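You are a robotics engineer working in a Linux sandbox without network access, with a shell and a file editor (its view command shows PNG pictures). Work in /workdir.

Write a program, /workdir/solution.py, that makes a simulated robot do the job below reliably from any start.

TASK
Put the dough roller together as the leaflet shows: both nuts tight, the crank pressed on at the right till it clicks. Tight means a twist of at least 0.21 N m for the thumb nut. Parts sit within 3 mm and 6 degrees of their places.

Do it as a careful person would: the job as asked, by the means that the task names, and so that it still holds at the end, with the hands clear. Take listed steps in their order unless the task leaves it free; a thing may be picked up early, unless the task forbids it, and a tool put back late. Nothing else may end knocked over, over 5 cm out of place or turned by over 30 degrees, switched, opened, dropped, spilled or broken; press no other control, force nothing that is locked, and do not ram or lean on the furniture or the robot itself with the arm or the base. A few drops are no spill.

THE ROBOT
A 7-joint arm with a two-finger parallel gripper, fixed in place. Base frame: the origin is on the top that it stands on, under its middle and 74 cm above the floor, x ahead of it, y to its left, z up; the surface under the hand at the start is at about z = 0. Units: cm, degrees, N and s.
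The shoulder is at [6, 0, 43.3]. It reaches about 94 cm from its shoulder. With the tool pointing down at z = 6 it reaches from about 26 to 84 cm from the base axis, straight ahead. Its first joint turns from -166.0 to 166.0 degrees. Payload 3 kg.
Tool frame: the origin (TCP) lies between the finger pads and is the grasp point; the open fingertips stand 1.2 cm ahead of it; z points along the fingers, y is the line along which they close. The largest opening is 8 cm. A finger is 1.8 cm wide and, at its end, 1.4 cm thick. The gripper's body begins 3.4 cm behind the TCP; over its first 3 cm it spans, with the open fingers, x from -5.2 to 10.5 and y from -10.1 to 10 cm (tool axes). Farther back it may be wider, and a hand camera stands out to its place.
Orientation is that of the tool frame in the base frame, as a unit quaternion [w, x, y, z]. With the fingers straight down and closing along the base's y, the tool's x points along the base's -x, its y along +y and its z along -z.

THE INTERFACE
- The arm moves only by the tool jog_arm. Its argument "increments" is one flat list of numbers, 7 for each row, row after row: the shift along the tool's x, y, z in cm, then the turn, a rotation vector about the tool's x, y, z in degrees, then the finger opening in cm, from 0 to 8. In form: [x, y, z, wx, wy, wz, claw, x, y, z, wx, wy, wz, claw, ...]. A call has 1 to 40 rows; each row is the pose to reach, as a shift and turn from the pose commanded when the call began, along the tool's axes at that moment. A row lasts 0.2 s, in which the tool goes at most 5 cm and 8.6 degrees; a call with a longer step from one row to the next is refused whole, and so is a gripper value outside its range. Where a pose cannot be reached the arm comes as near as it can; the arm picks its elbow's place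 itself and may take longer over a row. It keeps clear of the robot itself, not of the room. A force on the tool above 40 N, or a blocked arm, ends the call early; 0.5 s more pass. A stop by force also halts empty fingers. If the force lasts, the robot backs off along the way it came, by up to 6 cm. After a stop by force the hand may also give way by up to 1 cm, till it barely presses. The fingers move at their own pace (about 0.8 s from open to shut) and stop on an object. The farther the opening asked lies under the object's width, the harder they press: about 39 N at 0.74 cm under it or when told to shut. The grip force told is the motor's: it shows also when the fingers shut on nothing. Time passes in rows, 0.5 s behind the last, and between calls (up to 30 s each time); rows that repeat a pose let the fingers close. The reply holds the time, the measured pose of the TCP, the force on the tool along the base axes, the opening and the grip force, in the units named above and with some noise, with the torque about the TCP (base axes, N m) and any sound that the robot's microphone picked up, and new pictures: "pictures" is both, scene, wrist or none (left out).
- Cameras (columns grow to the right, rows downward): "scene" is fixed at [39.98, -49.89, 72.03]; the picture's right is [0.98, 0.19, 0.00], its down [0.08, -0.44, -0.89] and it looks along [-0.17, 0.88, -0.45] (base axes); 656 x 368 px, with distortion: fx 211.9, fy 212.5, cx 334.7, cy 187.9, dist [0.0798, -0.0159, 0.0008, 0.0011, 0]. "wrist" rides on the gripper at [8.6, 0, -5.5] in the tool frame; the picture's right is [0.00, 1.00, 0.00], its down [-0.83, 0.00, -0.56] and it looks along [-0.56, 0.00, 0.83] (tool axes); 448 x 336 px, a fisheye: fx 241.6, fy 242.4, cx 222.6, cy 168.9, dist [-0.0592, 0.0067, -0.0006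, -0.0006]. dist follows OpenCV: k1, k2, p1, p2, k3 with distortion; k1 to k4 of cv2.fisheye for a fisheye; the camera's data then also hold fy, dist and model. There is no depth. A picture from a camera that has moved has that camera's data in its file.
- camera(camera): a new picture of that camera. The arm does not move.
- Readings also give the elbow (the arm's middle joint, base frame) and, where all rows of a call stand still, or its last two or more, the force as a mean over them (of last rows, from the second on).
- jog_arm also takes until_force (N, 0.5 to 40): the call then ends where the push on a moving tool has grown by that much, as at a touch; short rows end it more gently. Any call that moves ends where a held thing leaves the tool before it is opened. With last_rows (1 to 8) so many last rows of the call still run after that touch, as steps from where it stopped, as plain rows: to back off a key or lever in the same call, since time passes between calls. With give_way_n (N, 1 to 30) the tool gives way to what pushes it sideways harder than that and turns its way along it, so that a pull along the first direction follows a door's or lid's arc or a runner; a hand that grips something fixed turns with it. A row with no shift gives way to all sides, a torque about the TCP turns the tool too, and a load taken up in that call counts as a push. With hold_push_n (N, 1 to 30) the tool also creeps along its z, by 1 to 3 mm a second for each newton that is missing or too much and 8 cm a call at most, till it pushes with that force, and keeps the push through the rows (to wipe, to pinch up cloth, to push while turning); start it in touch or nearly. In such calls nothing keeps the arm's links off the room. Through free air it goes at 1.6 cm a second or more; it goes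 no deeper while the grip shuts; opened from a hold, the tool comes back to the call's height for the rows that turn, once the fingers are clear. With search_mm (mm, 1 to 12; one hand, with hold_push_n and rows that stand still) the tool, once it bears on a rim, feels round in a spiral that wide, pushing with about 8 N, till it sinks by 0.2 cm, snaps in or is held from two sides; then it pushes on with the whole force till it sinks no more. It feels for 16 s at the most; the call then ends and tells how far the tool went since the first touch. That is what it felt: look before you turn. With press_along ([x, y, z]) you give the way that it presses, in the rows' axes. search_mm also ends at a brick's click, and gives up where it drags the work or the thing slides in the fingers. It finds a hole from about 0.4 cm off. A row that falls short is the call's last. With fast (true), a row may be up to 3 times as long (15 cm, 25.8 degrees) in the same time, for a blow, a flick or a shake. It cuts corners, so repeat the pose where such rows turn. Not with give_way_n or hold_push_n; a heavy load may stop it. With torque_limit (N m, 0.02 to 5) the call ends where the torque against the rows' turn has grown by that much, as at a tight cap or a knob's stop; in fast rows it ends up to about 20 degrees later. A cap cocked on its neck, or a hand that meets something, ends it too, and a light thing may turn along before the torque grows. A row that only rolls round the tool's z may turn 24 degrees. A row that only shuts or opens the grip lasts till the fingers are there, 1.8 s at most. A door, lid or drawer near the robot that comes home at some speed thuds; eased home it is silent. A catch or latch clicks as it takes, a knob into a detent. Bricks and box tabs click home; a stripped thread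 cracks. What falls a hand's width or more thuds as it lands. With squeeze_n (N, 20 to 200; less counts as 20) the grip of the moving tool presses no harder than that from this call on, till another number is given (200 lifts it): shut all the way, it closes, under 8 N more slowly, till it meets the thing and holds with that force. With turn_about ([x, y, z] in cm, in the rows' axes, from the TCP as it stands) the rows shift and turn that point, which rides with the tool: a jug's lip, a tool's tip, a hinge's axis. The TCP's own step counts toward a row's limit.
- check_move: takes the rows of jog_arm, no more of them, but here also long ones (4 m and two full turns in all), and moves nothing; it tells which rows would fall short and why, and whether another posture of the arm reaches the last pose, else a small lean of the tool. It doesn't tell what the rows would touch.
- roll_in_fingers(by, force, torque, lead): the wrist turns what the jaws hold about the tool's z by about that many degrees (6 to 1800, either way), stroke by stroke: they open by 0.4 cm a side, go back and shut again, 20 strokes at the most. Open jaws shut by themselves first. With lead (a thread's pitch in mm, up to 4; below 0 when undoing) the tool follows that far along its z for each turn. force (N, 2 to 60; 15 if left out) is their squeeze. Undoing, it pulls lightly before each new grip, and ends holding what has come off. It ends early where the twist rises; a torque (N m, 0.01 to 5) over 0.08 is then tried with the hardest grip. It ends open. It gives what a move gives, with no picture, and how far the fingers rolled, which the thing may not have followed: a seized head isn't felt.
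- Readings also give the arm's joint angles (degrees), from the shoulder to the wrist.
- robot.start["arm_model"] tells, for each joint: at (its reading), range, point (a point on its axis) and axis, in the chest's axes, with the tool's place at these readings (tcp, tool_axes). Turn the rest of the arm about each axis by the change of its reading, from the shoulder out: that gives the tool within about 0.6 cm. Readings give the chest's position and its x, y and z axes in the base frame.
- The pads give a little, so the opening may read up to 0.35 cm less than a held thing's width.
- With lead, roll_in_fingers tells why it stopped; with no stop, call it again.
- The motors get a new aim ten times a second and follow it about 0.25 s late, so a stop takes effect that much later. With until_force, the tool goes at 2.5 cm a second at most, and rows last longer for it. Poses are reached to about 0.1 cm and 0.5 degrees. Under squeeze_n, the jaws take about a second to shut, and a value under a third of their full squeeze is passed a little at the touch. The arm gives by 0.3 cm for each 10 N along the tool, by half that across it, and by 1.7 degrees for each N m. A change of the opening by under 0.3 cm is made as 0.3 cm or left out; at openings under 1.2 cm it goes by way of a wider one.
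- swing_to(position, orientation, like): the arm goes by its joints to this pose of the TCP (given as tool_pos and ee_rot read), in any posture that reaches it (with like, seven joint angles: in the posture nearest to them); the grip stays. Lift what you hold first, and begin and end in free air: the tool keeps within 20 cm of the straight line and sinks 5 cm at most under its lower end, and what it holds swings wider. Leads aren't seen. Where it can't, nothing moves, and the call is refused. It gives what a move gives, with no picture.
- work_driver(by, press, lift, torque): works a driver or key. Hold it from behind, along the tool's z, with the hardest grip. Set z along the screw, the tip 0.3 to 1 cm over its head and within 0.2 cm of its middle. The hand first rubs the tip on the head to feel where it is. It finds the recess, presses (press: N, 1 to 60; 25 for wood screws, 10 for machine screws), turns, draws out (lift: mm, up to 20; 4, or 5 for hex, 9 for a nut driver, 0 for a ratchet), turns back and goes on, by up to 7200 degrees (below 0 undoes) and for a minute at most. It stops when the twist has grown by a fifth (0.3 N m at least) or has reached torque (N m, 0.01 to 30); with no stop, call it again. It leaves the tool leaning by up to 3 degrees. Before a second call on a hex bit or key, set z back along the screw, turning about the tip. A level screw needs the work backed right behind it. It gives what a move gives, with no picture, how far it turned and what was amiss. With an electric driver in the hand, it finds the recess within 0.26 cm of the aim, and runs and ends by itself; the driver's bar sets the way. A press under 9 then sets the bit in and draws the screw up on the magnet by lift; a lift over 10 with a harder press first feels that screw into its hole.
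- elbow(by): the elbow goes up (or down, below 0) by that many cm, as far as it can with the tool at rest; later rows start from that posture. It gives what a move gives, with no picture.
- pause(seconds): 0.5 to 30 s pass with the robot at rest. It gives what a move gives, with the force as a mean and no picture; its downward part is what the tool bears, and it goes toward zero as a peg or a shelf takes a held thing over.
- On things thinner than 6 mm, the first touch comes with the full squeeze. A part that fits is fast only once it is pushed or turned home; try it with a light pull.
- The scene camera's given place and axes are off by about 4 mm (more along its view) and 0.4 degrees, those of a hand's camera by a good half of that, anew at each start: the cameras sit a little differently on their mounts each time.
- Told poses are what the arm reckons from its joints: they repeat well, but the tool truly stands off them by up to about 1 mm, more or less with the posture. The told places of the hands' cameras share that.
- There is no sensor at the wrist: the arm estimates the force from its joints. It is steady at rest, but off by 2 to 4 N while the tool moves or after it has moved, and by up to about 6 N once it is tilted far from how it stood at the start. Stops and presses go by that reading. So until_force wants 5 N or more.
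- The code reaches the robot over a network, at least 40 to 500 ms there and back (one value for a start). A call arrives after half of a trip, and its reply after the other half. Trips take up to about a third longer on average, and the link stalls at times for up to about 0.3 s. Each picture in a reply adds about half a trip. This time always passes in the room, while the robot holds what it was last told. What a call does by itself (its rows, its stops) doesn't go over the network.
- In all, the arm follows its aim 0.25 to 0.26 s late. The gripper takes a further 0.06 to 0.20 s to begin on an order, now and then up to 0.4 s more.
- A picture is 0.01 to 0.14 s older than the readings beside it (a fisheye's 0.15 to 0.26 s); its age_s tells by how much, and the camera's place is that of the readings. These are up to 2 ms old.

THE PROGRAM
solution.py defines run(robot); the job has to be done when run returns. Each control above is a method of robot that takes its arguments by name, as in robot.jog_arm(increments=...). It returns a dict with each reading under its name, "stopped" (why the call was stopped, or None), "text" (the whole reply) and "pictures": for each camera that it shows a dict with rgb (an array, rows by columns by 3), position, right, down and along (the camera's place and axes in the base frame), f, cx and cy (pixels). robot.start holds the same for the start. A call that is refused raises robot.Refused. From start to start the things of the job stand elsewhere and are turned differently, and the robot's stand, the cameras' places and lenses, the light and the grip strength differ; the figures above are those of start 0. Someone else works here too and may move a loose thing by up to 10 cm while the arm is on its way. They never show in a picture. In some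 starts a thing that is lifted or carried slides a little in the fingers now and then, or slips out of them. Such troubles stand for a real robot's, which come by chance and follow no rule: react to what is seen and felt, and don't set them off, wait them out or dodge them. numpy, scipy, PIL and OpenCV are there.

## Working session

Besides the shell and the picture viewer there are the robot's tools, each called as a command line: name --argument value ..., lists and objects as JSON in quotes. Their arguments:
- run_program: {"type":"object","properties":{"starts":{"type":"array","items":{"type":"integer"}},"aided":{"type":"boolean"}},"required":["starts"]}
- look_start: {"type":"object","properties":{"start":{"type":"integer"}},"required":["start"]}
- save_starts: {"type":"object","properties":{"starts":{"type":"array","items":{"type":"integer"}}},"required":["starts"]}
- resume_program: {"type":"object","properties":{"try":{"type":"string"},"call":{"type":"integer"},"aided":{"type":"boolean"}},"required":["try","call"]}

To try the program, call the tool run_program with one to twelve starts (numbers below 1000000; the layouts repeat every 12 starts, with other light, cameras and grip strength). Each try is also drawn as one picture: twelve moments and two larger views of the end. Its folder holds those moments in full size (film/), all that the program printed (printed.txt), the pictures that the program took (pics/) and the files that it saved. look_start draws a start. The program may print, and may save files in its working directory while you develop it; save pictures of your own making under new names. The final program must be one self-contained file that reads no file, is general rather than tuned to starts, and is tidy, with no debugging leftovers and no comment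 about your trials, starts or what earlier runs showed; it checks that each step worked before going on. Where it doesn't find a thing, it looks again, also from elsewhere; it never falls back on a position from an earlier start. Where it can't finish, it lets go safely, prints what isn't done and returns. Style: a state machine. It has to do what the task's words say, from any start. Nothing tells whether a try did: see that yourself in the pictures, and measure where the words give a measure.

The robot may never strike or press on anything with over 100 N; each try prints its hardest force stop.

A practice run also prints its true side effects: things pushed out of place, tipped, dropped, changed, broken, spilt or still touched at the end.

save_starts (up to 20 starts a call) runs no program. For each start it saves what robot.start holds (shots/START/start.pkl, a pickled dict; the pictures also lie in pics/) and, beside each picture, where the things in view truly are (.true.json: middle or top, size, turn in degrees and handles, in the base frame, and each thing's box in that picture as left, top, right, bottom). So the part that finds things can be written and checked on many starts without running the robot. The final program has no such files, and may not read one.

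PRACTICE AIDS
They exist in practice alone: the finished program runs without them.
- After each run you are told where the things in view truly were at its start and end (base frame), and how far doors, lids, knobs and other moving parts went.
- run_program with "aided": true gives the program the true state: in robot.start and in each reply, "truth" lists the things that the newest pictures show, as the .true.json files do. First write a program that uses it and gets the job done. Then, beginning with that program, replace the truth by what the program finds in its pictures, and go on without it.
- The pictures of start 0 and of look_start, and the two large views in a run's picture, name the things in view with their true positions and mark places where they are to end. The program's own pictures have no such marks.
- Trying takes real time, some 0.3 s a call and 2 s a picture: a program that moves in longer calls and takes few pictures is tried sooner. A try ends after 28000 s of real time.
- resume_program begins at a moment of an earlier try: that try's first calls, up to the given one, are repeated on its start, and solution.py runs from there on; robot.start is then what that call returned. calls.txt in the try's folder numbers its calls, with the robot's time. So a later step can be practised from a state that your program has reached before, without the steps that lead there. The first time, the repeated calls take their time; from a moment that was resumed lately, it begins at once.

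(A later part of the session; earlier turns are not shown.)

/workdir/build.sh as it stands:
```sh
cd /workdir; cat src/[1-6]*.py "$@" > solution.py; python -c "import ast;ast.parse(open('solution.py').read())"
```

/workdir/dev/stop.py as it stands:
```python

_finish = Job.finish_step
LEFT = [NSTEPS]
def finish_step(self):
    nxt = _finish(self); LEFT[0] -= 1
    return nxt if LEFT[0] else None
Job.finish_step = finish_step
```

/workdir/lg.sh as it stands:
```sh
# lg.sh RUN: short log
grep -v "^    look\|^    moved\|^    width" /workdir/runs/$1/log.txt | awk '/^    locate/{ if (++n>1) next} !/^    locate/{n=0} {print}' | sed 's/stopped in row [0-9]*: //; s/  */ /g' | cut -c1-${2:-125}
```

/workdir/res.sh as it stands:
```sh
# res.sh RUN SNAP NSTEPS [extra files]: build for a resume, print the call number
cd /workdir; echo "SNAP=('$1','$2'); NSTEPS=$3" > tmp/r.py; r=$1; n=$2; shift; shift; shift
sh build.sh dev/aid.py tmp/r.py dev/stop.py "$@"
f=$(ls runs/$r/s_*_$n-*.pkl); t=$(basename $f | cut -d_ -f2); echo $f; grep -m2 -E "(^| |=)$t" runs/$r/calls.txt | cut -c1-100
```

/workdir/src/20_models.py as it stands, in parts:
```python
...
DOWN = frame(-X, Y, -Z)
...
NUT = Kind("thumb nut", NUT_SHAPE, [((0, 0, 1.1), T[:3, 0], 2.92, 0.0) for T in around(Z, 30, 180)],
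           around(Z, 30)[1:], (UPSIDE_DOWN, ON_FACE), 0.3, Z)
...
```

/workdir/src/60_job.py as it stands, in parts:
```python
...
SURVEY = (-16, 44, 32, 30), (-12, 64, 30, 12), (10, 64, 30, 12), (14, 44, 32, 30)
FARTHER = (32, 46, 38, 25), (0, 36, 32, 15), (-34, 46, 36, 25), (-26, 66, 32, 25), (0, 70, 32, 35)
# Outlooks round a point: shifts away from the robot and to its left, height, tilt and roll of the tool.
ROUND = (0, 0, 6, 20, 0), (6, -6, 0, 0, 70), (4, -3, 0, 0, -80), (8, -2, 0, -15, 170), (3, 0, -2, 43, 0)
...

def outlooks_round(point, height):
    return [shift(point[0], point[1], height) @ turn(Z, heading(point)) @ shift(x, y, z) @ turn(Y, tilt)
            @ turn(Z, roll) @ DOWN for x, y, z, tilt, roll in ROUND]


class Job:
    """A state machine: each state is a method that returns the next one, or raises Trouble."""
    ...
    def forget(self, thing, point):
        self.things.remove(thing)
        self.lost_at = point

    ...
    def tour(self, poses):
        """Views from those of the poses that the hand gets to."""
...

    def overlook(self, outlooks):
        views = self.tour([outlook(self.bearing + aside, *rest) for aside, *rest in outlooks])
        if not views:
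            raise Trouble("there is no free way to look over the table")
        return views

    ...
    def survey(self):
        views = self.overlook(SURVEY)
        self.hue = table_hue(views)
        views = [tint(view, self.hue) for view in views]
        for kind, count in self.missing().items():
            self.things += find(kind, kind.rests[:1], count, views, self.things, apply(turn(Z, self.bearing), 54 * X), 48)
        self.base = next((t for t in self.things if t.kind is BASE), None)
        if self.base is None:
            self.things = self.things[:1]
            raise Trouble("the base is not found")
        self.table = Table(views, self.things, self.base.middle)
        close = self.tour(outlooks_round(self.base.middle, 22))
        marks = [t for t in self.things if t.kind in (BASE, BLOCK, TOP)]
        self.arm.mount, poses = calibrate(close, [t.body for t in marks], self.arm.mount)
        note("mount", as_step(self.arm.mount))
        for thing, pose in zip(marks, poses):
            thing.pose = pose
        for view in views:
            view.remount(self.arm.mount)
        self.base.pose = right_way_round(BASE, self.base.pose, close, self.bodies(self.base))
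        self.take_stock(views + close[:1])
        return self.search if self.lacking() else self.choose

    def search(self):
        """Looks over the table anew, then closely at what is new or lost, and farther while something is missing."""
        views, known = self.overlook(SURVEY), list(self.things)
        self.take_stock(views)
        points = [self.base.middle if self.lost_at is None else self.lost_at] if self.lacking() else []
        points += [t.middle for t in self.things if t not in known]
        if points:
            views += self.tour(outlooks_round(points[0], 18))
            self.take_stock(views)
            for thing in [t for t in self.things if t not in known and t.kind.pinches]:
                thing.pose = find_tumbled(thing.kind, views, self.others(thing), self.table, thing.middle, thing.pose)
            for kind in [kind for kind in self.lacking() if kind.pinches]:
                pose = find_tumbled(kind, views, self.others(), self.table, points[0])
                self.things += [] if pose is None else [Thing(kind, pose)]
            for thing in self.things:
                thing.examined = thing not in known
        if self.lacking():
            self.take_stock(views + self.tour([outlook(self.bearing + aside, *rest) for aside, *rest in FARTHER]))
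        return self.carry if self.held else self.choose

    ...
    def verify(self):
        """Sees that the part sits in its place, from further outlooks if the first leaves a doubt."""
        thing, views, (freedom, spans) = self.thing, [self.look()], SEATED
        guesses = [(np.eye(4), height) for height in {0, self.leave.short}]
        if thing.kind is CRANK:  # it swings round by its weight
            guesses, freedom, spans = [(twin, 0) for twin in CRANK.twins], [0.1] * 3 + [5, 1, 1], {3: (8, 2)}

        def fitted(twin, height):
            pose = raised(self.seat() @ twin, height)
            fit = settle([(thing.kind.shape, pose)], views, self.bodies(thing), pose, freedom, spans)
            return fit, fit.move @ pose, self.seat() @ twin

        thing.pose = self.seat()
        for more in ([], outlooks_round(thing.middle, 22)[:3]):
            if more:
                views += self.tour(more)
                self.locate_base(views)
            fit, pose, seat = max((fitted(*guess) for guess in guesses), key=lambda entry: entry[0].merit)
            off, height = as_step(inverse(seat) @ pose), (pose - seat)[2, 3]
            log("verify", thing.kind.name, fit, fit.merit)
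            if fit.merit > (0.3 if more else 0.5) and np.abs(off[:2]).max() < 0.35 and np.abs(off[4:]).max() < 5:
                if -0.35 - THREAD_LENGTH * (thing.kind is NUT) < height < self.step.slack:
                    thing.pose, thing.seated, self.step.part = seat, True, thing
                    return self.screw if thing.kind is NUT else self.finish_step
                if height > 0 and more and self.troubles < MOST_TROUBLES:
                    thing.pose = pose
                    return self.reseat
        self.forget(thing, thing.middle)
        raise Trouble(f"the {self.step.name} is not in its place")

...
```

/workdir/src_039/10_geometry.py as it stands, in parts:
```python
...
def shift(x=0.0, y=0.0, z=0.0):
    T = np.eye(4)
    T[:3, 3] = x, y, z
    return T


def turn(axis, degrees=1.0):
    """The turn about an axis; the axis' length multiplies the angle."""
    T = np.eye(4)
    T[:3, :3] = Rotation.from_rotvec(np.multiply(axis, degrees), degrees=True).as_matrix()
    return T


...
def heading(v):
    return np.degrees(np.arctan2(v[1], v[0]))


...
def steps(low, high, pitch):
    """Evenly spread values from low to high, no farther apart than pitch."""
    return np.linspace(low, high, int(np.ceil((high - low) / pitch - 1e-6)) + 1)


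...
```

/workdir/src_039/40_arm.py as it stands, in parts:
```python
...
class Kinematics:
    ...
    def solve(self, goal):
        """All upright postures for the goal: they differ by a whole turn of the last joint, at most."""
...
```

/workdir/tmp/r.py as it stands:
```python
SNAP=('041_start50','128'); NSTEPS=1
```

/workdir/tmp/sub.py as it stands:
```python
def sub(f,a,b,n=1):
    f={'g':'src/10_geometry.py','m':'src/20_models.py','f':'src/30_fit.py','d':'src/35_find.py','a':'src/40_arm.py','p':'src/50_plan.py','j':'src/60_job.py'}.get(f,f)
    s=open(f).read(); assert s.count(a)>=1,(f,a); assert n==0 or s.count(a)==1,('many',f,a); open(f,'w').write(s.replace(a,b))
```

```bash
cd /workdir && cat > tmp/e.py <<'E'
exec(open('tmp/sub.py').read())
sub('j','''def outlooks_round(point, height):
    return [shift(point[0], point[1], height) @ turn(Z, heading(point)) @ shift(x, y, z) @ turn(Y, tilt)
            @ turn(Z, roll) @ DOWN for x, y, z, tilt, roll in ROUND]


''','')
sub('j','''    def overlook(self, outlooks):''','''    def look_round(self, point, height, outlooks=ROUND):
        """Views of a point from all round. An outlook out of reach is swung about the point toward the robot."""
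        about, poses = shift(point[0], point[1]) @ turn(Z, heading(point)), []
        for x, y, z, tilt, roll in outlooks:
            swung = (about @ turn(Y, -back) @ shift(x, y, height + z) @ turn(Y, tilt) @ turn(Z, roll) @ DOWN
                     for back in (0, 18, 32, 45))
            poses += itertools.islice((T for T in swung if self.kinematics.solve(T) is not None), 1)
        return self.tour(poses)

    def overlook(self, outlooks):''')
sub('j','self.tour(outlooks_round(self.base.middle, 22))','self.look_round(self.base.middle, 22)')
sub('j','self.tour(outlooks_round(points[0], 18))','self.look_round(points[0], 18)')
sub('j','''        for more in ([], outlooks_round(thing.middle, 22)[:3]):
            if more:
                views += self.tour(more)''','''        for more in (False, True):
            if more:
                views += self.look_round(thing.middle, 22, ROUND[:3])''')
sub('j','(-26, 66, 32, 25), (0, 70, 32, 35)','(-26, 66, 32, 25), (0, 70, 32, 35), (0, 76, 26, 0)')
E
python tmp/e.py; ls runs/041_start50/s_* | sort -t_ -k3 -n | grep -B2 -A2 "s_6[89]"; cat > tmp/x.py <<'E'
def PATCH(job):
    job.steps[-2],job.steps[-3]=job.steps[-2],job.steps[-3]
    t=[t for t in job.things if t.kind is NUT and not t.seated][0]; job.forget(t,t.middle)
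RESUME='search'
E
sh res.sh 041_start50 128 1 tmp/x.py
```

```text
runs/041_start50/s_667.3_113-choose.pkl
runs/041_start50/s_667.3_114-approach.pkl
runs/041_start50/s_684.4_115-recover.pkl
runs/041_start50/s_686.4_116-search.pkl
runs/041_start50/s_706.2_117-choose.pkl
runs/041_start50/s_706.2_118-approach.pkl
runs/041_start50/s_960.9_128-choose.pkl
357 960.9 s jog_arm
```

resume_program --try "041_start50" --call 357

```text
start 50: the program ran to its end; ended at 1418 s after 182 calls; force stops 1, the hardest at 40 N; side effects: none; picture: runs/042_start50/film.png
truly, at the start (base frame, cm): roller base middle [41.3, -34.6, 6.5], turned -65.0 degrees; bearing block middle [27.8, -27.3, 1.9], turned -32.0 degrees; bearing block middle [20.0, -21.4, 1.9], turned -74.0 degrees; bearing block middle [48.1, -53.5, 1.9], turned -17.0 degrees; bearing block middle [55.4, -57.8, 1.9], turned -48.0 degrees; plain roller middle [24.7, -11.1, 2.3], turned 31.0 degrees; drive roller middle [32.3, -7.7, 2.3], turned -149.0 degrees; dough shelf middle [18.8, -41.7, 3.1], turned -50.0 degrees; top block middle [59.4, -41.2, 0.8], turned -76.0 degrees; dough shelf middle [38.2, -55.8, 3.1], turned -59.0 degrees; top block middle [56.2, -48.6, 0.8], turned -60.0 degrees; tie bar middle [71.4, -49.9, 0.4], turned -49.0 degrees; thumb nut middle [62.8, -61.3, 0.8], turned -37.0 degrees; thumb nut middle [63.7, -53.8, 0.8], turned -71.0 degrees; roller crank middle [46.3, -66.6, 1.1], turned 45.0 degrees; roller leaflet middle [66.3, -25.2, 13.3], turned -47.0 degrees
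truly, at the end (base frame, cm): roller base middle [41.3, -34.6, 6.5], turned -66.0 degrees; bearing block middle [44.7, -41.9, 3.2], turned -66.0 degrees; bearing block middle [38.0, -27.2, 7.0], turned -65.0 degrees; bearing block middle [44.7, -42.0, 6.9], turned -65.0 degrees; plain roller middle [41.3, -34.6, 4.4], turned 25.0 degrees; drive roller middle [41.8, -35.6, 8.1], turned 25.0 degrees; dough shelf middle [37.1, -36.6, 4.5], turned -65.0 degrees; top block middle [38.0, -27.2, 9.6], turned -65.0 degrees; dough shelf middle [45.6, -32.7, 4.5], turned -65.0 degrees; top block middle [44.7, -42.1, 9.6], turned -66.0 degrees; tie bar middle [43.0, -33.9, 10.8], turned -66.0 degrees; thumb nut middle [46.4, -41.2, 12.0], turned -56.0 degrees; thumb nut middle [70.1, -61.8, 0.8], turned -73.0 degrees; roller crank middle [46.3, -66.6, 1.1], turned 45.0 degrees; roller leaflet middle [66.3, -25.2, 13.3], turned -47.0 degrees
resuming /workdir/runs/041_start50/s_960.9_128-choose.pkl
Trouble in 'drag': the thumb nut did not come along as it should
Trouble in 'drag': the thumb nut did not come along as it should
Trouble in 'drag': the thumb nut did not come along as it should
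Trouble in 'drag': the thumb nut did not come along as it should
Trouble in 'choose': no thumb nut is in reach
Not done: left thumb nut, crank
```

```bash
cd /workdir && sh lg.sh 042_start50 130 | grep -v tumbled | head -24; grep -B3 -A3 "hold_push" runs/042_start50/moves.txt | sed 's/the commanded pose.*//; s/  */ /g; s/.press_along[^}]*//' | cut -c1-170 | head -16; grep -n "look" runs/042_start50/log.txt | head -14 | tr '\n' ' '
```

```text
resuming /workdir/runs/041_start50/s_960.9_128-choose.pkl
 base sup 0.69 seen 1061 [-0.11 -0.16 0.13 0. 0.01 0.05] 
 locate leaflet sup 0.45 seen 397 [-0.06 -0.05 0. -0. 0. -0.2 ] match 0.56
 base sup 0.69 seen 1019 [-0. -0.01 0.14 0.01 0.01 0.02] 
 locate leaflet sup 0.40 seen 593 [ 0.1 0.23 0. -0. 0. 1.01] match 0.59
 found thumb nut 2.71 [ 70.05 -61.13 0.8 ] yaw -17 [0. 0. 1.]
left thumb nut DRAG [-3. 5.2] r93 w 8.0 [0.28 5.75 3.07] lean 48 cam+1 short None cost 0.0 1.4 0.0
 locate thumb nut sup 0.83 seen 31 [-0.06 -0.06 -0. -0. -0. 0. ] match 0.77
Trouble in 'drag': the thumb nut did not come along as it should
 base sup 0.70 seen 1018 [0.01 0. 0.15 0. 0.01 0.02] 
 locate leaflet sup 0.43 seen 404 [-0.08 -0.23 0. -0. 0. -0.9 ] match 0.55
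 base sup 0.70 seen 1019 [ 0. -0. 0.16 0. 0.01 0.01] 
 locate leaflet sup 0.40 seen 674 [ 0.05 0.29 0. -0. 0. 0.86] match 0.58
 found thumb nut 2.71 [ 70.17 -61.14 0.8 ] yaw -17 [-0. -0. 1.]
left thumb nut DRAG [-3. 5.2] r93 w 8.0 [ 0.33 -5.73 3.07] lean 48 cam+1 short None cost 0.0 1.9 0.0
 locate thumb nut sup 0.82 seen 31 [-0.07 -0.07 -0. -0. 0. 0. ] match 0.75
Trouble in 'drag': the thumb nut did not come along as it should
 base sup 0.70 seen 1009 [ 0. -0. 0.1 0.01 0.01 -0.01] 
 locate leaflet sup 0.45 seen 401 [-0.03 -0.26 0. -0. 0. -0.85] match 0.57
 base sup 0.70 seen 1010 [ 0. -0. 0.1 0.01 0.01 -0.01] 
 locate leaflet sup 0.38 seen 668 [ 0.03 0.23 0. -0. 0. 0.8 ] match 0.58
 found thumb nut 2.73 [ 69.79 -61.33 0.8 ] yaw -17 [-0. 0. 1.]
left thumb nut DRAG [-3. 5.2] r93 w 8.0 [ 4.21 -3.9 3.07] lean 48 cam+1 short None cost 0.0 1.3 0.0
 locate thumb nut sup 0.84 seen 31 [-0.06 -0.07 -0. -0. 0. -0. ] match 0.74
389 t=1047.0 jog_arm {'until_force': 10} [ 69.8 -55.21 10.07] F [ 2.8 -0.7 0.3] T [0.12 0.11 0.01] w 8.0 0.0 
390 t=1047.8 jog_arm {'pictures': 'wrist'} [ 69.8 -55.24 10.12] F [ 2.8 -0.8 0.3] T [0.11 0.13 0. ] w 8.0 0.2 
391 t=1053.8 jog_arm {'until_force': 6} [ 69.72 -55.29 3.08] F [ 3.3 -0.3 2.4] T [ 0.07 0.46 -0.07] w 8.0 0.1 stopped in row 26: the force on the tool changed by as much 
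392 t=1058.3 jog_arm {'hold_push_n': 8, } [ 66.92 -50.31 1.5 ] F [ 6.3 -1.6 7.9] T [-0.09 0.26 0. ] w 8.0 0.0 
393 t=1060.7 jog_arm {} [ 66.6 -49.8 9.73] F [ 3.7 -0.4 1.7] T [ 0.26 0.35 -0.1 ] w 8.0 0.1 
394 t=1061.7 jog_arm {} [ 66.61 -49.8 9.73] F [ 3.7 -0.4 1.7] T [ 0.26 0.34 -0.11] w 8.0 0.0 
395 t=1062.5 jog_arm {'pictures': 'wrist'} [ 66.62 -49.8 9.74] F [ 3.6 -0.5 1.7] T [ 0.26 0.34 -0.09] w 8.0 0.0 
--
427 t=1140.9 jog_arm {'until_force': 10} [ 69.89 -55.28 10.19] F [3.6 0.4 1.8] T [ 0.09 0.27 -0.1 ] w 8.0 0.0 
428 t=1141.7 jog_arm {'pictures': 'wrist'} [ 69.89 -55.28 10.16] F [3.7 0.3 1.8] T [ 0.11 0.29 -0.09] w 8.0 0.1 
429 t=1148.1 jog_arm {'until_force': 6} [ 69.81 -55.43 3.05] F [ 3.6 -0.5 1.8] T [ 0.08 0.27 -0.1 ] w 8.0 0.1 stopped in row 27: the force on the tool changed by as much 
430 t=1152.9 jog_arm {'hold_push_n': 8, } [ 67.03 -50.36 1.47] F [ 7.4 -3.8 7.9] T [ 0.21 0.12 -0.15] w 7.97 0.0 
431 t=1155.2 jog_arm {} [ 66.65 -49.86 9.66] F [ 3.5 -0.8 0.4] T [ 0.21 0.2 -0.16] w 8.0 0.1 
432 t=1156.2 jog_arm {} [ 66.66 -49.87 9.64] F [ 3.5 -0.9 0.4] T [ 0.21 0.2 -0.15] w 8.0 0.0 
433 t=1157.0 jog_arm {'pictures': 'wrist'} [ 66.66 -49.87 9.64] F [ 3.5 -0.9 0.4] T [ 0.23 0.2 -0.15] w 8.0 0.1 
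--
2:    look 79 t=967 3:    look 80 t=970 4:    look 81 t=973 5:    look 82 t=976 10:    look 83 t=983 11:    look 84 t=987 12:    look 85 t=994 13:    look 86 t=1002 14:    look 87 t=1010 28:    look 88 t=1048 30:    look 89 t=1062 33:    look 90 t=1068 34:    look 91 t=1071 35:    look 92 t=1074 
```

```bash
cd /workdir && ls && wc -l src/*.py && cat build.sh res.sh lg.sh
```

```text
build.sh
dev
lg.sh
lg2.sh
pics
res.sh
runs
shots
solution.py
src
src_032
src_039
start0
tmp
   234 src/10_geometry.py
   232 src/20_models.py
   265 src/30_fit.py
   218 src/35_find.py
   195 src/40_arm.py
   419 src/50_plan.py
   597 src/60_job.py
  2160 total
cd /workdir; cat src/[1-6]*.py "$@" > solution.py; python -c "import ast;ast.parse(open('solution.py').read())"
# res.sh RUN SNAP NSTEPS [extra files]: build for a resume, print the call number
cd /workdir; echo "SNAP=('$1','$2'); NSTEPS=$3" > tmp/r.py; r=$1; n=$2; shift; shift; shift
sh build.sh dev/aid.py tmp/r.py dev/stop.py "$@"
f=$(ls runs/$r/s_*_$n-*.pkl); t=$(basename $f | cut -d_ -f2); echo $f; grep -m2 -E "(^| |=)$t" runs/$r/calls.txt | cut -c1-100
# lg.sh RUN: short log
grep -v "^    look\|^    moved\|^    width" /workdir/runs/$1/log.txt | awk '/^    locate/{ if (++n>1) next} !/^    locate/{n=0} {print}' | sed 's/stopped in row [0-9]*: //; s/  */ /g' | cut -c1-${2:-125}
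```

```bash
cd /workdir && cat src/60_job.py
```

```text
# ---------------------------------------------------------------- the job

# How far a fit may stray from what is expected (cm and degrees), and the steps that are searched beyond that.
LYING = [0.3, 0.3, 0.0, 0.0, 0.0, 4.0], {0: (1.8, 0.15), 1: (1.8, 0.15), 5: (6, 3)}
STANDING = [0.1, 0.1, 0.1, 0.06, 0.06, 0.2], {0: (0.7, 0.14), 1: (0.7, 0.14), 5: (3, 1)}
SEATED = [0.1, 0.1, 0.2, 1.0, 1.0, 1.0], {2: (1.2, 0.2)}

# Outlooks over the table: bearing from the base, distance from the robot, height and tilt of the tool.
SURVEY = (-16, 44, 32, 30), (-12, 64, 30, 12), (10, 64, 30, 12), (14, 44, 32, 30)
FARTHER = (32, 46, 38, 25), (0, 36, 32, 15), (-34, 46, 36, 25), (-26, 66, 32, 25), (0, 70, 32, 35), (0, 76, 26, 0)
# Outlooks round a point: shifts away from the robot and to its left, height, tilt and roll of the tool.
ROUND = (0, 0, 6, 20, 0), (6, -6, 0, 0, 70), (4, -3, 0, 0, -80), (8, -2, 0, -15, 170), (3, 0, -2, 43, 0)

MOST_TROUBLES = 8


def outlook(bearing, distance, height, tilt):
    return turn(Z, bearing) @ shift(distance, 0, height) @ turn(Y, tilt) @ DOWN


class Job:
    """A state machine: each state is a method that returns the next one, or raises Trouble."""

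    def __init__(self, robot):
        self.arm = Arm(robot)
        self.kinematics = self.arm.kinematics
        self.things, self.steps = [Thing(STAND, np.eye(4))], leaflet_steps()
        self.bearing = heading(self.arm.pose[:3, 3])
        self.hue = self.base = self.table = None
        self.step = self.thing = self.grip = self.take = self.leave = self.place = self.lands = None
        self.held = self.in_hand = self.way_out = self.lost_at = None
        self.troubles = self.jams = 0

    def run(self):
        state = self.find_base
        while state:
            state = self.advance(state)

    def advance(self, state):
        try:
            return state()
        except (Trouble, ValueError, IndexError) as trouble:
            print(f"Trouble in '{state.__name__}': {trouble}")
            self.troubles += 1
            return self.give_up if self.troubles > MOST_TROUBLES else self.recover

    # ---- what is known

    def others(self, *left_out):
        return [t for t in self.things if t not in left_out and t is not self.held]

    def bodies(self, *left_out):
        bodies = [t.body for t in self.others(*left_out)]
        if self.held and self.held not in left_out:
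            bodies.append((self.held.kind.shape, self.arm.pose @ self.in_hand))
        return bodies

    def missing(self):
        counts = {kind: count - sum(t.kind is kind for t in self.things) for kind, count in KIT.items()}
        return {kind: count for kind, count in counts.items() if count > 0}

    def lacking(self):
        """The missing kinds that the job cannot do without. The rollers mostly hide their rest."""
        return [kind for kind in self.missing() if kind is not REST]

    def built(self):
        return [t for t in self.things if t.seated or t is self.base]

    def forget(self, thing, point):
        self.things.remove(thing)
        self.lost_at = point

    def seat(self):
        """The pose in which the part is to end, with the base where it was last seen."""
        return self.base.pose @ self.place

    def planner(self, thing):
        return Planner(self.kinematics, self.things, thing, self.step, self.base.pose)

    def plan(self):
        """The best way to bring a part for the step to its place, or first to a spot of the table."""
        parts, built = [t for t in self.things if t.kind is self.step.kind and not t.seated], Room(self.built())
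        in_the_way = [t for t in parts if built.gap(t.kind.shape, [t.pose], 0.5) < 0.5]
        return self.plan_for(in_the_way) or self.plan_for([t for t in parts if t not in in_the_way])

    def plan_for(self, parts):
        planners, best = [self.planner(t) for t in parts], None
        for planner in planners:
            best = planner.direct(planner.thing.pose, best.cost if best else np.inf) or best
        for planner in planners:
            if best is None or (best.grip.cost > 2.5 and best.lands is None):
                staged = planner.staged(self.table.spots(self.others(planner.thing)))
                best = staged if staged and (best is None or staged.cost < best.cost + 1) else best
        for planner in planners if best is None else ():
            best = planner.cleared(self.table.spots(self.others(planner.thing)))
            best = best or (None if self.step.kind in (PLAIN, DRIVE) else planner.dragged(self.table))
            if best:
                self.troubles += 1
                break
        return best

    # ---- moving and looking

    def must(self, stopped):
        if stopped:
            raise Trouble(stopped)

    def travel(self, joints, claw=None):
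        """Brings the hand and its load to a posture, round everything that is known. False if there is no way."""
        arm = self.arm
        load = self.held and (self.held.kind.shape, self.in_hand)
        hand = hand_shape(round(max(claw or 0, arm.width), 1), True)
        nearby = apart(arm.pose, self.kinematics.forward(joints)[0])[0] < 5
        way = route(self.kinematics, Room(self.others()), arm.joints, joints, hand, load,
                    36 if self.base is None else 0 if nearby or load else 16)
        if way is None:
            return False
        up, across, down = way
        self.way_out = None
        self.must(arm.through(up, pace=1.5) or arm.swing(across))
        self.way_out = arm.aim
        if claw is not None and abs(claw - arm.width) > 0.3:
            arm.grip(claw)
        self.must(arm.through(down, pace=0.5, until_force=10))
        return True

    def go_to(self, stop, claw=None):
        if not self.travel(stop.joints, claw):
            raise Trouble("there is no free way")
        self.way_out = self.arm.aim

    def look(self):
        view = self.arm.look()
        return view if self.hue is None else tint(view, self.hue)

    def tour(self, poses):
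        """Views from those of the poses that the hand gets to."""
        views = []
        for pose in poses:
            joints = self.kinematics.solve(pose)
            if joints is not None and self.travel(joints, None if self.held else OPEN):
                views.append(self.look())
                if self.held:
                    views[-1].hand.append((self.held.kind.shape, views[-1].tool @ self.in_hand))
        return views

    def look_round(self, point, height, outlooks=ROUND):
        """Views of a point from all round. An outlook out of reach is swung about the point toward the robot."""
        about, poses = shift(point[0], point[1]) @ turn(Z, heading(point)), []
        for x, y, z, tilt, roll in outlooks:
            swung = (about @ turn(Y, -back) @ shift(x, y, height + z) @ turn(Y, tilt) @ turn(Z, roll) @ DOWN
                     for back in (0, 18, 32, 45))
            poses += itertools.islice((T for T in swung if self.kinematics.solve(T) is not None), 1)
        return self.tour(poses)

    def overlook(self, outlooks):
        views = self.tour([outlook(self.bearing + aside, *rest) for aside, *rest in outlooks])
        if not views:
            raise Trouble("there is no free way to look over the table")
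        return views

    def locate(self, thing, views):
        """Fits a lying thing near its last known pose; tells whether it is there."""
        others = self.bodies(thing, self.held)
        fit = settle([thing.body], views, others, shift(*thing.middle), *LYING)
        match = outline_match(thing.kind.shape, fit.move @ thing.pose, views, others)
        log("locate", thing.kind.name, fit, match)
        strictness = 0.65 if thing.examined or not thing.kind.pinches else 1.0
        if min(match / 0.18, fit.support / 0.42, (fit.support + match) / 0.72) < strictness:
            return False
        thing.pose = fit.move @ thing.pose
        return True

    def confirm(self, complaint):
        """Looks at the part that is being worked on, and forgets it if it is not there."""
        if not self.locate(self.thing, [self.look()]):
            self.forget(self.thing, self.thing.middle)
            raise Trouble(f"the {self.thing.kind.name} {complaint}")

    def locate_base(self, views):
        """The same for the base with all that is built on it."""
        x, y = self.base.pose[:2, 3]
        self.move_base(shift(x, y) @ turn(Z, heading(self.base.pose[:, 0])) @ inverse(self.base.pose))
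        firm = [t for t in self.built() if t.kind in (BASE, BLOCK, TOP, BAR)]
        fit = settle([t.body for t in firm], views, self.bodies(*firm), self.base.pose @ shift(z=8), *STANDING)
        log("base", "", fit)
        if fit.support < 0.4:
            return False
        self.move_base(fit.move)
        return True

    def move_base(self, move):
        for thing in self.built():
            thing.pose = move @ thing.pose

    def locate_held(self, view):
        """Finds how the part lies in the fingers."""
        if not self.holding():
            raise Trouble(f"the {self.held.kind.name} has left the fingers")
        fit, pose = in_fingers(self.held.kind.shape, view.tool @ self.in_hand, view, self.bodies(self.held))
        log("held", self.held.kind.name, fit, fit.merit)
        note("moved", as_step(inverse(view.tool) @ pose @ inverse(self.in_hand)))
        self.in_hand = inverse(view.tool) @ pose

    def holding(self):
        return self.arm.width > max(0.5 * self.grip.width, self.grip.width - 0.7)

    def let_go(self, claw):
        self.held.pose = self.arm.pose @ self.in_hand
        self.held = None
        self.arm.aim = self.arm.pose
        self.arm.grip(claw)

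    def take_stock(self, views):
        """Forgets the things that the views miss in their places, and looks in them for what is missing."""
        centre = apply(turn(Z, self.bearing), (54, 0, 0))
        if not self.locate_base(views):
            whole = machine(self.built(), self.base.pose)
            for found in find(whole, whole.rests, 1, views, self.others(*self.built()), centre, 35):
                pose = min((found.pose @ twin for twin in whole.twins), key=lambda T: apart(T, self.base.pose)[1])
                self.move_base(pose @ inverse(self.base.pose))
        for thing in self.others(*self.built()):
            if thing.kind not in KIT or self.locate(thing, views):
                continue
            if thing.kind.pinches:
                self.forget(thing, thing.middle)
                continue
            for found in find(thing.kind, thing.kind.rests, 1, views, self.others(thing), centre, 48):
                thing.pose = found.pose
        for kind, count in self.missing().items():
            found = find(kind, kind.rests, count, views, self.others(), centre, 48)
            self.things += [thing for thing in found if kind is LEAFLET or self.table.depth(thing.middle) > -2]

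    # ---- states: getting to know the table

    def find_base(self):
        views = []
        for aside in (0, -28, 28, -56, 56, -84, 84):
            views += self.overlook([(aside, 46, 38, 28)])
            hue = table_hue(views)
            for base in find(BASE, BASE.rests, 1, [tint(v, hue) for v in views], self.things, np.zeros(3), 85):
                self.bearing = heading(base.middle)
                return self.survey
        raise Trouble("the base is not found")

    def survey(self):
        views = self.overlook(SURVEY)
        self.hue = table_hue(views)
        views = [tint(view, self.hue) for view in views]
        for kind, count in self.missing().items():
            self.things += find(kind, kind.rests[:1], count, views, self.things, apply(turn(Z, self.bearing), 54 * X), 48)
        self.base = next((t for t in self.things if t.kind is BASE), None)
        if self.base is None:
            self.things = self.things[:1]
            raise Trouble("the base is not found")
        self.table = Table(views, self.things, self.base.middle)
        close = self.look_round(self.base.middle, 22)
        marks = [t for t in self.things if t.kind in (BASE, BLOCK, TOP)]
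        self.arm.mount, poses = calibrate(close, [t.body for t in marks], self.arm.mount)
        note("mount", as_step(self.arm.mount))
        for thing, pose in zip(marks, poses):
            thing.pose = pose
        for view in views:
            view.remount(self.arm.mount)
        self.base.pose = right_way_round(BASE, self.base.pose, close, self.bodies(self.base))
        self.take_stock(views + close[:1])
        return self.search if self.lacking() else self.choose

    def search(self):
        """Looks over the table anew, then closely at what is new or lost, and farther while something is missing."""
        views, known = self.overlook(SURVEY), list(self.things)
        self.take_stock(views)
        points = [self.base.middle if self.lost_at is None else self.lost_at] if self.lacking() else []
        points += [t.middle for t in self.things if t not in known]
        if points:
            views += self.look_round(points[0], 18)
            self.take_stock(views)
            for thing in [t for t in self.things if t not in known and t.kind.pinches]:
                thing.pose = find_tumbled(thing.kind, views, self.others(thing), self.table, thing.middle, thing.pose)
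            for kind in [kind for kind in self.lacking() if kind.pinches]:
                pose = find_tumbled(kind, views, self.others(), self.table, points[0])
                self.things += [] if pose is None else [Thing(kind, pose)]
            for thing in self.things:
                thing.examined = thing not in known
        if self.lacking():
            self.take_stock(views + self.tour([outlook(self.bearing + aside, *rest) for aside, *rest in FARTHER]))
        return self.carry if self.held else self.choose

    # ---- states: bringing a part

    def choose(self):
        """Takes up the first open step of the leaflet and plans it."""
        self.step = next((s for s in self.steps if not s.done), None)
        if self.step is None:
            return self.park
        if self.troubles > MOST_TROUBLES:
            return self.give_up
        if self.step.part:
            self.thing = self.step.part
            return self.screw
        plan = self.plan()
        if plan is None:
            raise Trouble(f"no {self.step.kind.name} is {'found' if self.step.kind in self.missing() else 'in reach'}")
        log_plan(self.step, plan)
        self.thing, self.grip, self.take, self.leave = plan.thing, plan.grip, plan.take, plan.leave
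        self.lands, self.place = plan.lands, inverse(self.base.pose) @ plan.leave.pose if plan.lands is None else None
        return self.approach

    def approach(self):
        self.go_to(self.take, self.take.claw)
        self.confirm("is not where it was")
        if apart(self.thing.pose, self.take.pose)[0] > 0.8:
            return self.choose
        return self.grasp if self.leave else self.drag

    def drag(self):
        """Presses on the part and draws it over the table."""
        arm, stroke = self.arm, (self.lands - self.take.pose)[:3, 3]
        tool = self.thing.pose @ self.grip.pose
        arm.through([raised(tool, 1.0), raised(tool, -0.5)], pace=0.3, until_force=6)
        if abs(arm.pose[2, 3] - tool[2, 3]) > 0.4:
            raise Trouble(f"the fingers did not meet the {self.thing.kind.name} as they should")
        self.way_out = shift(*stroke) @ self.way_out
        self.must(arm.bear([arm.aim] * 5 + line(arm.aim, shift(*stroke) @ arm.aim, 0.4), 8))
        self.must(arm.go(self.way_out, pace=1.0))
        arm.grip(OPEN)
        self.thing.pose = self.lands
        self.confirm("did not come along as it should")
        return self.choose

    def pinch(self, out):
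        """Comes down on the part from the shift out and shuts the fingers on it."""
        arm, tool = self.arm, self.thing.pose @ self.grip.pose
        self.must(arm.through([shift(*out * 0.8) @ tool, tool], pace=0.4, until_force=8))
        arm.grip(0.0)
        note("width", arm.width, self.grip.width, arm.reading["finger_force"])
        if not -0.45 < arm.width - self.grip.width < 0.25:
            raise Trouble(f"the fingers did not shut on the {self.thing.kind.name} as they should")
        self.held, self.in_hand, self.thing.examined = self.thing, inverse(self.grip.pose), False

    def grasp(self):
        arm, thing = self.arm, self.thing
        at_risk = self.table.depth(thing.middle) < 10 or np.hypot(*thing.middle[:2]) > 75
        inward = 6 * at_risk * unit((self.base.middle - thing.middle) * (1, 1, 0))
        corners = self.planner(thing).lift(self.grip, self.take.out, inward)
        thing.failed_grips.append(self.grip.pose)
        self.pinch(self.take.out)
        self.way_out = corners[-1]
        self.must(arm.through(corners, pace=0.5, until_force=14))
        self.locate_held(self.look())
        thing.failed_grips.pop()
        return self.carry

    def carry(self):
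        """Takes the part before its place, or over a spot of the table if it is held unfit for that."""
        planner, grip = self.planner(self.held), Grip(inverse(self.in_hand), self.grip.width, 0)
        slid = np.any(np.greater(apart(grip.pose, self.grip.pose), (0.4, 5)))
        if self.place is not None and self.jams >= 2:
            self.held.failed_grips.append(self.grip.pose)
            self.place = self.leave = None
        elif self.place is not None and (self.troubles or slid):
            self.leave = planner.in_place(grip)
            self.place = self.leave and inverse(self.base.pose) @ self.leave.pose
        elif self.leave and slid:
            self.leave = planner.on_table(self.leave.pose, grip)
        if self.leave is None:
            self.leave = planner.anywhere(grip, self.table.spots(self.others()))
            if self.leave is None:
                raise Trouble(f"there is no place for the {self.held.kind.name}")
            self.lands = self.held.kind.grounded(self.leave.pose)
        self.grip = grip
        self.go_to(self.leave)
        return self.lay_down if self.place is None else self.align

    def lay_down(self):
        arm, leave = self.arm, self.leave
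        self.locate_held(self.look())
        tool = leave.pose @ inverse(self.in_hand)
        arm.through([shift(*leave.out * 0.8) @ tool, tool, raised(tool, -0.2)], pace=0.3, until_force=6)
        self.let_go(leave.claw)
        self.thing.pose, self.jams = self.lands, 0
        self.must(arm.go(self.way_out, pace=1.0))
        self.confirm("does not lie as it was laid")
        return self.choose

    # ---- states: building it in

    def align(self):
        """Lines the part up with its place, both seen in one view."""
        for _ in range(3):
            view = self.look()
            self.locate_held(view)
            if not self.locate_base([view]):
                raise Trouble("the base is not where it was")
            if np.any(np.greater(apart(inverse(self.in_hand), self.grip.pose), (0.5, 6))):
                return self.carry
            before = shift(*self.leave.out) @ self.seat() @ inverse(self.in_hand)
            close = np.all(np.less(apart(before, self.arm.pose), (0.45, 2.5)))
            self.must(self.arm.go(before, pace=0.3, until_force=10))
            self.way_out = before
            if close:
                break
        return self.press if self.step.kind is CRANK else self.insert

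    def left(self):
        """How far the held part still is from its place, along its way."""
        return (self.arm.pose @ self.in_hand - self.seat())[:3, 3] @ unit(self.leave.out)

    def insert(self):
        """Lowers the part into its place, and feels for the way where it catches."""
        arm, short = self.arm, self.leave.short
        for _ in range(4):
            stopped = arm.go(raised(arm.aim, (short or -0.3) - self.left()), pace=0.25, until_force=7)
            note("insert", bool(stopped), (arm.pose @ self.in_hand - self.seat())[:3, 3], arm.force)
            if self.step.kind is BAR and self.holding() and self.left() < 1.2:
                arm.wiggle(10)
                note("wiggled", (arm.pose @ self.in_hand - self.seat())[:3, 3], arm.force, arm.reading["stopped"])
            if not self.holding():
                self.held = None
                return self.withdraw
            if self.left() > short + self.step.slack:
                view = self.look()
                self.locate_held(view)
                self.locate_base([view])
            if self.left() < short + self.step.slack:
                self.let_go(self.leave.claw)
                return self.withdraw
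            arm.feel(-Z, 6, 4)
            note("felt", (arm.pose @ self.in_hand - self.seat())[:3, 3], arm.force, arm.reading["stopped"])
        self.jams += 1
        raise Trouble(f"the {self.step.name} does not go in")

    def press(self):
        """Pushes the crank on till it clicks, with less force than would shift the machine."""
        arm, way = self.arm, unit(self.leave.out)
        arm.sounds.clear()
        for force in (7, 7, 11, 15):
            arm.go(raised(arm.aim, -0.1 - 0.04 * force - self.left(), way), pace=0.12, until_force=force)
            note("press", (arm.pose @ self.in_hand - self.seat())[:3, 3], arm.force)
            if not self.holding():
                break
            if any(word in sound for sound in arm.sounds for word in ("snap", "click")) and self.left() < 0.5:
                self.let_go(self.leave.claw)
                return self.withdraw
            if self.left() > 1.0:
                arm.feel(-way, 8, 3)
        self.jams += 1
        raise Trouble("the crank does not click on")

    def withdraw(self):
        arm = self.arm
        arm.grip(self.leave.claw)
        along = unit(self.leave.out)
        self.must(arm.go(raised(arm.aim, (self.way_out - arm.aim)[:3, 3] @ along, along), pace=1.0))
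        return self.verify

    def verify(self):
        """Sees that the part sits in its place, from further outlooks if the first leaves a doubt."""
        thing, views, (freedom, spans) = self.thing, [self.look()], SEATED
        guesses = [(np.eye(4), height) for height in {0, self.leave.short}]
        if thing.kind is CRANK:  # it swings round by its weight
            guesses, freedom, spans = [(twin, 0) for twin in CRANK.twins], [0.1] * 3 + [5, 1, 1], {3: (8, 2)}

        def fitted(twin, height):
            pose = raised(self.seat() @ twin, height)
            fit = settle([(thing.kind.shape, pose)], views, self.bodies(thing), pose, freedom, spans)
            return fit, fit.move @ pose, self.seat() @ twin

        thing.pose = self.seat()
        for more in (False, True):
            if more:
                views += self.look_round(thing.middle, 22, ROUND[:3])
                self.locate_base(views)
            fit, pose, seat = max((fitted(*guess) for guess in guesses), key=lambda entry: entry[0].merit)
            off, height = as_step(inverse(seat) @ pose), (pose - seat)[2, 3]
            log("verify", thing.kind.name, fit, fit.merit)
            if fit.merit > (0.3 if more else 0.5) and np.abs(off[:2]).max() < 0.35 and np.abs(off[4:]).max() < 5:
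                if -0.35 - THREAD_LENGTH * (thing.kind is NUT) < height < self.step.slack:
                    thing.pose, thing.seated, self.step.part = seat, True, thing
                    return self.screw if thing.kind is NUT else self.finish_step
                if height > 0 and more and self.troubles < MOST_TROUBLES:
                    thing.pose = pose
                    return self.reseat
        self.forget(thing, thing.middle)
        raise Trouble(f"the {self.step.name} is not in its place")

    def reseat(self):
        """Takes hold again of a part that sticks over its place."""
        planner, height = self.planner(self.thing), (self.thing.pose - self.seat())[2, 3]
        stops = [(grip, planner.into(self.seat(), grip)) for grip in planner.grips(self.seat())[:40]]
        stops = [(grip, stop) for grip, stop in stops if stop and stop.short < height]
        self.troubles += 1
        if not stops:
            raise Trouble(f"the {self.step.name} sticks where the fingers do not get to it")
        self.grip, self.leave = min(stops, key=lambda entry: entry[0].cost + entry[1].cost)
        self.go_to(self.leave, self.leave.claw + 0.3)
        self.pinch(self.leave.out - height * Z)
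        return self.insert

    def screw(self):
        """Rolls the nut down its post till the twist rises."""
        arm, nut = self.arm, self.thing
        bottom = self.base.pose @ self.step.place @ shift(z=-THREAD_LENGTH)
        over = shift(*bottom[:3, 3]) @ shift(z=THREAD_LENGTH + 4.0) @ turn(Z, heading(bottom[:, 3])) @ DOWN
        joints = self.kinematics.solve(over)
        if joints is None or not self.travel(joints, 4.5):
            raise Trouble("there is no free way")
        self.way_out, stopped = over, None
        for _ in range(8):
            view = self.look()
            self.locate_base([view])
            bottom = self.base.pose @ self.step.place @ shift(z=-THREAD_LENGTH)
            fit = settle([nut.body], [view], self.bodies(nut), nut.pose, [0.1, 0.1, 0.4, 0.3, 0.3, 0.1], {2: (0.8, 0.1)})
            log("nut", "", fit)
            if fit.support < 0.4:
                self.troubles += 1
                self.step.part, nut.seated = None, False
                return self.verify if self.troubles < MOST_TROUBLES else self.give_up
            nut.pose = fit.move @ nut.pose
            height = nut.pose[2, 3] - bottom[2, 3]
            note("nut height", round(height, 2), stopped, arm.reading["time"])
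            if stopped and height < 0.3:
                return self.tighten
            tool = shift(*apply(nut.pose, (0, 0, 1.5)) - over[:3, 3]) @ over
            self.must(arm.go(tool, claw=4.5, pace=0.4, until_force=8))
            if stopped:
                arm.roll(-180, 0.3)
            stopped = arm.roll(int(np.clip(3600 * height / THREAD_PITCH_MM + 540, 540, 1800)), 0.3)
            note("rolled", arm.reading.get("fingers rolled"), arm.pose[:3, 3] - tool[:3, 3])
        raise Trouble("the nut does not run down")

    def tighten(self):
        """Turns on in small steps till the twist, which one reading tells only roughly, is well over tight."""
        arm = self.arm
        arm.go(arm.aim @ turn(Z, -12), claw=4.5)
        idle = np.mean([arm.twist(3) for _ in range(4)])
        arm.grip(0.0)
        twists = [arm.twist(3) - idle for _ in range(3)]
        while np.mean(twists[-3:]) < 1.7 * TIGHT and len(twists) < 20:
            twists.append(arm.twist(3) - idle)
        note("twists", round(idle, 2), np.array(twists))
        arm.grip(4.5)
        self.must(arm.go(raised(arm.aim, 4.0), pace=1.0))
        if np.convolve(twists, np.ones(3) / 3, "valid").max() < 1.3 * TIGHT:
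            raise Trouble("the nut does not get tight")
        return self.finish_step

    def finish_step(self):
        self.step.done, self.troubles, self.jams, self.lost_at = True, 0, 0, None
        return self.choose

    # ---- states: trouble and the end

    def recover(self):
        """Backs out the way that the hand came, and looks again."""
        arm = self.arm
        if self.held and not self.holding():
            thing, self.held = self.held, None
            if self.place is not None and np.hypot(*(arm.pose @ self.in_hand - self.seat())[:2, 3]) < 1.0:
                return self.withdraw  # it may have slid home
            self.forget(thing, arm.pose[:3, 3])
        if not self.held and arm.claw < arm.width + 0.3 < OPEN:
            arm.grip(max(arm.width, self.grip.width if self.grip else 0) + 1.0)
        arm.go(raised(arm.aim, 3.0) if self.way_out is None else self.way_out, pace=0.5, until_force=15)
        if self.held and self.holding():
            self.locate_held(self.look())
        return self.find_base if self.base is None else self.search

    def give_up(self):
        try:
            if self.held and self.holding():
                self.place = self.leave = None
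                self.carry()()
        except Trouble as trouble:
            print(f"Trouble in laying down: {trouble}")
        try:
            if self.held:
                self.arm.go(raised(self.arm.aim, 1.3 - self.arm.aim[2, 3]), pace=0.4, until_force=6)
                self.let_go(self.arm.width + 1.0)
            self.rise()
        except Trouble as trouble:
            print(f"Trouble in letting go: {trouble}")
        print("Not done:", ", ".join(s.name for s in self.steps if not s.done) or "nothing")

    def rise(self):
        self.arm.go(raised(self.arm.aim, max(28 - self.arm.aim[2, 3], 0)), pace=0.5, until_force=10)

    def park(self):
        if not self.tour([outlook(self.bearing, 50, 30, 20)]):
            self.rise()
        print("The dough roller is put together: both nuts are tight and the crank has clicked on.")


def run(robot):
    Job(robot).run()
```

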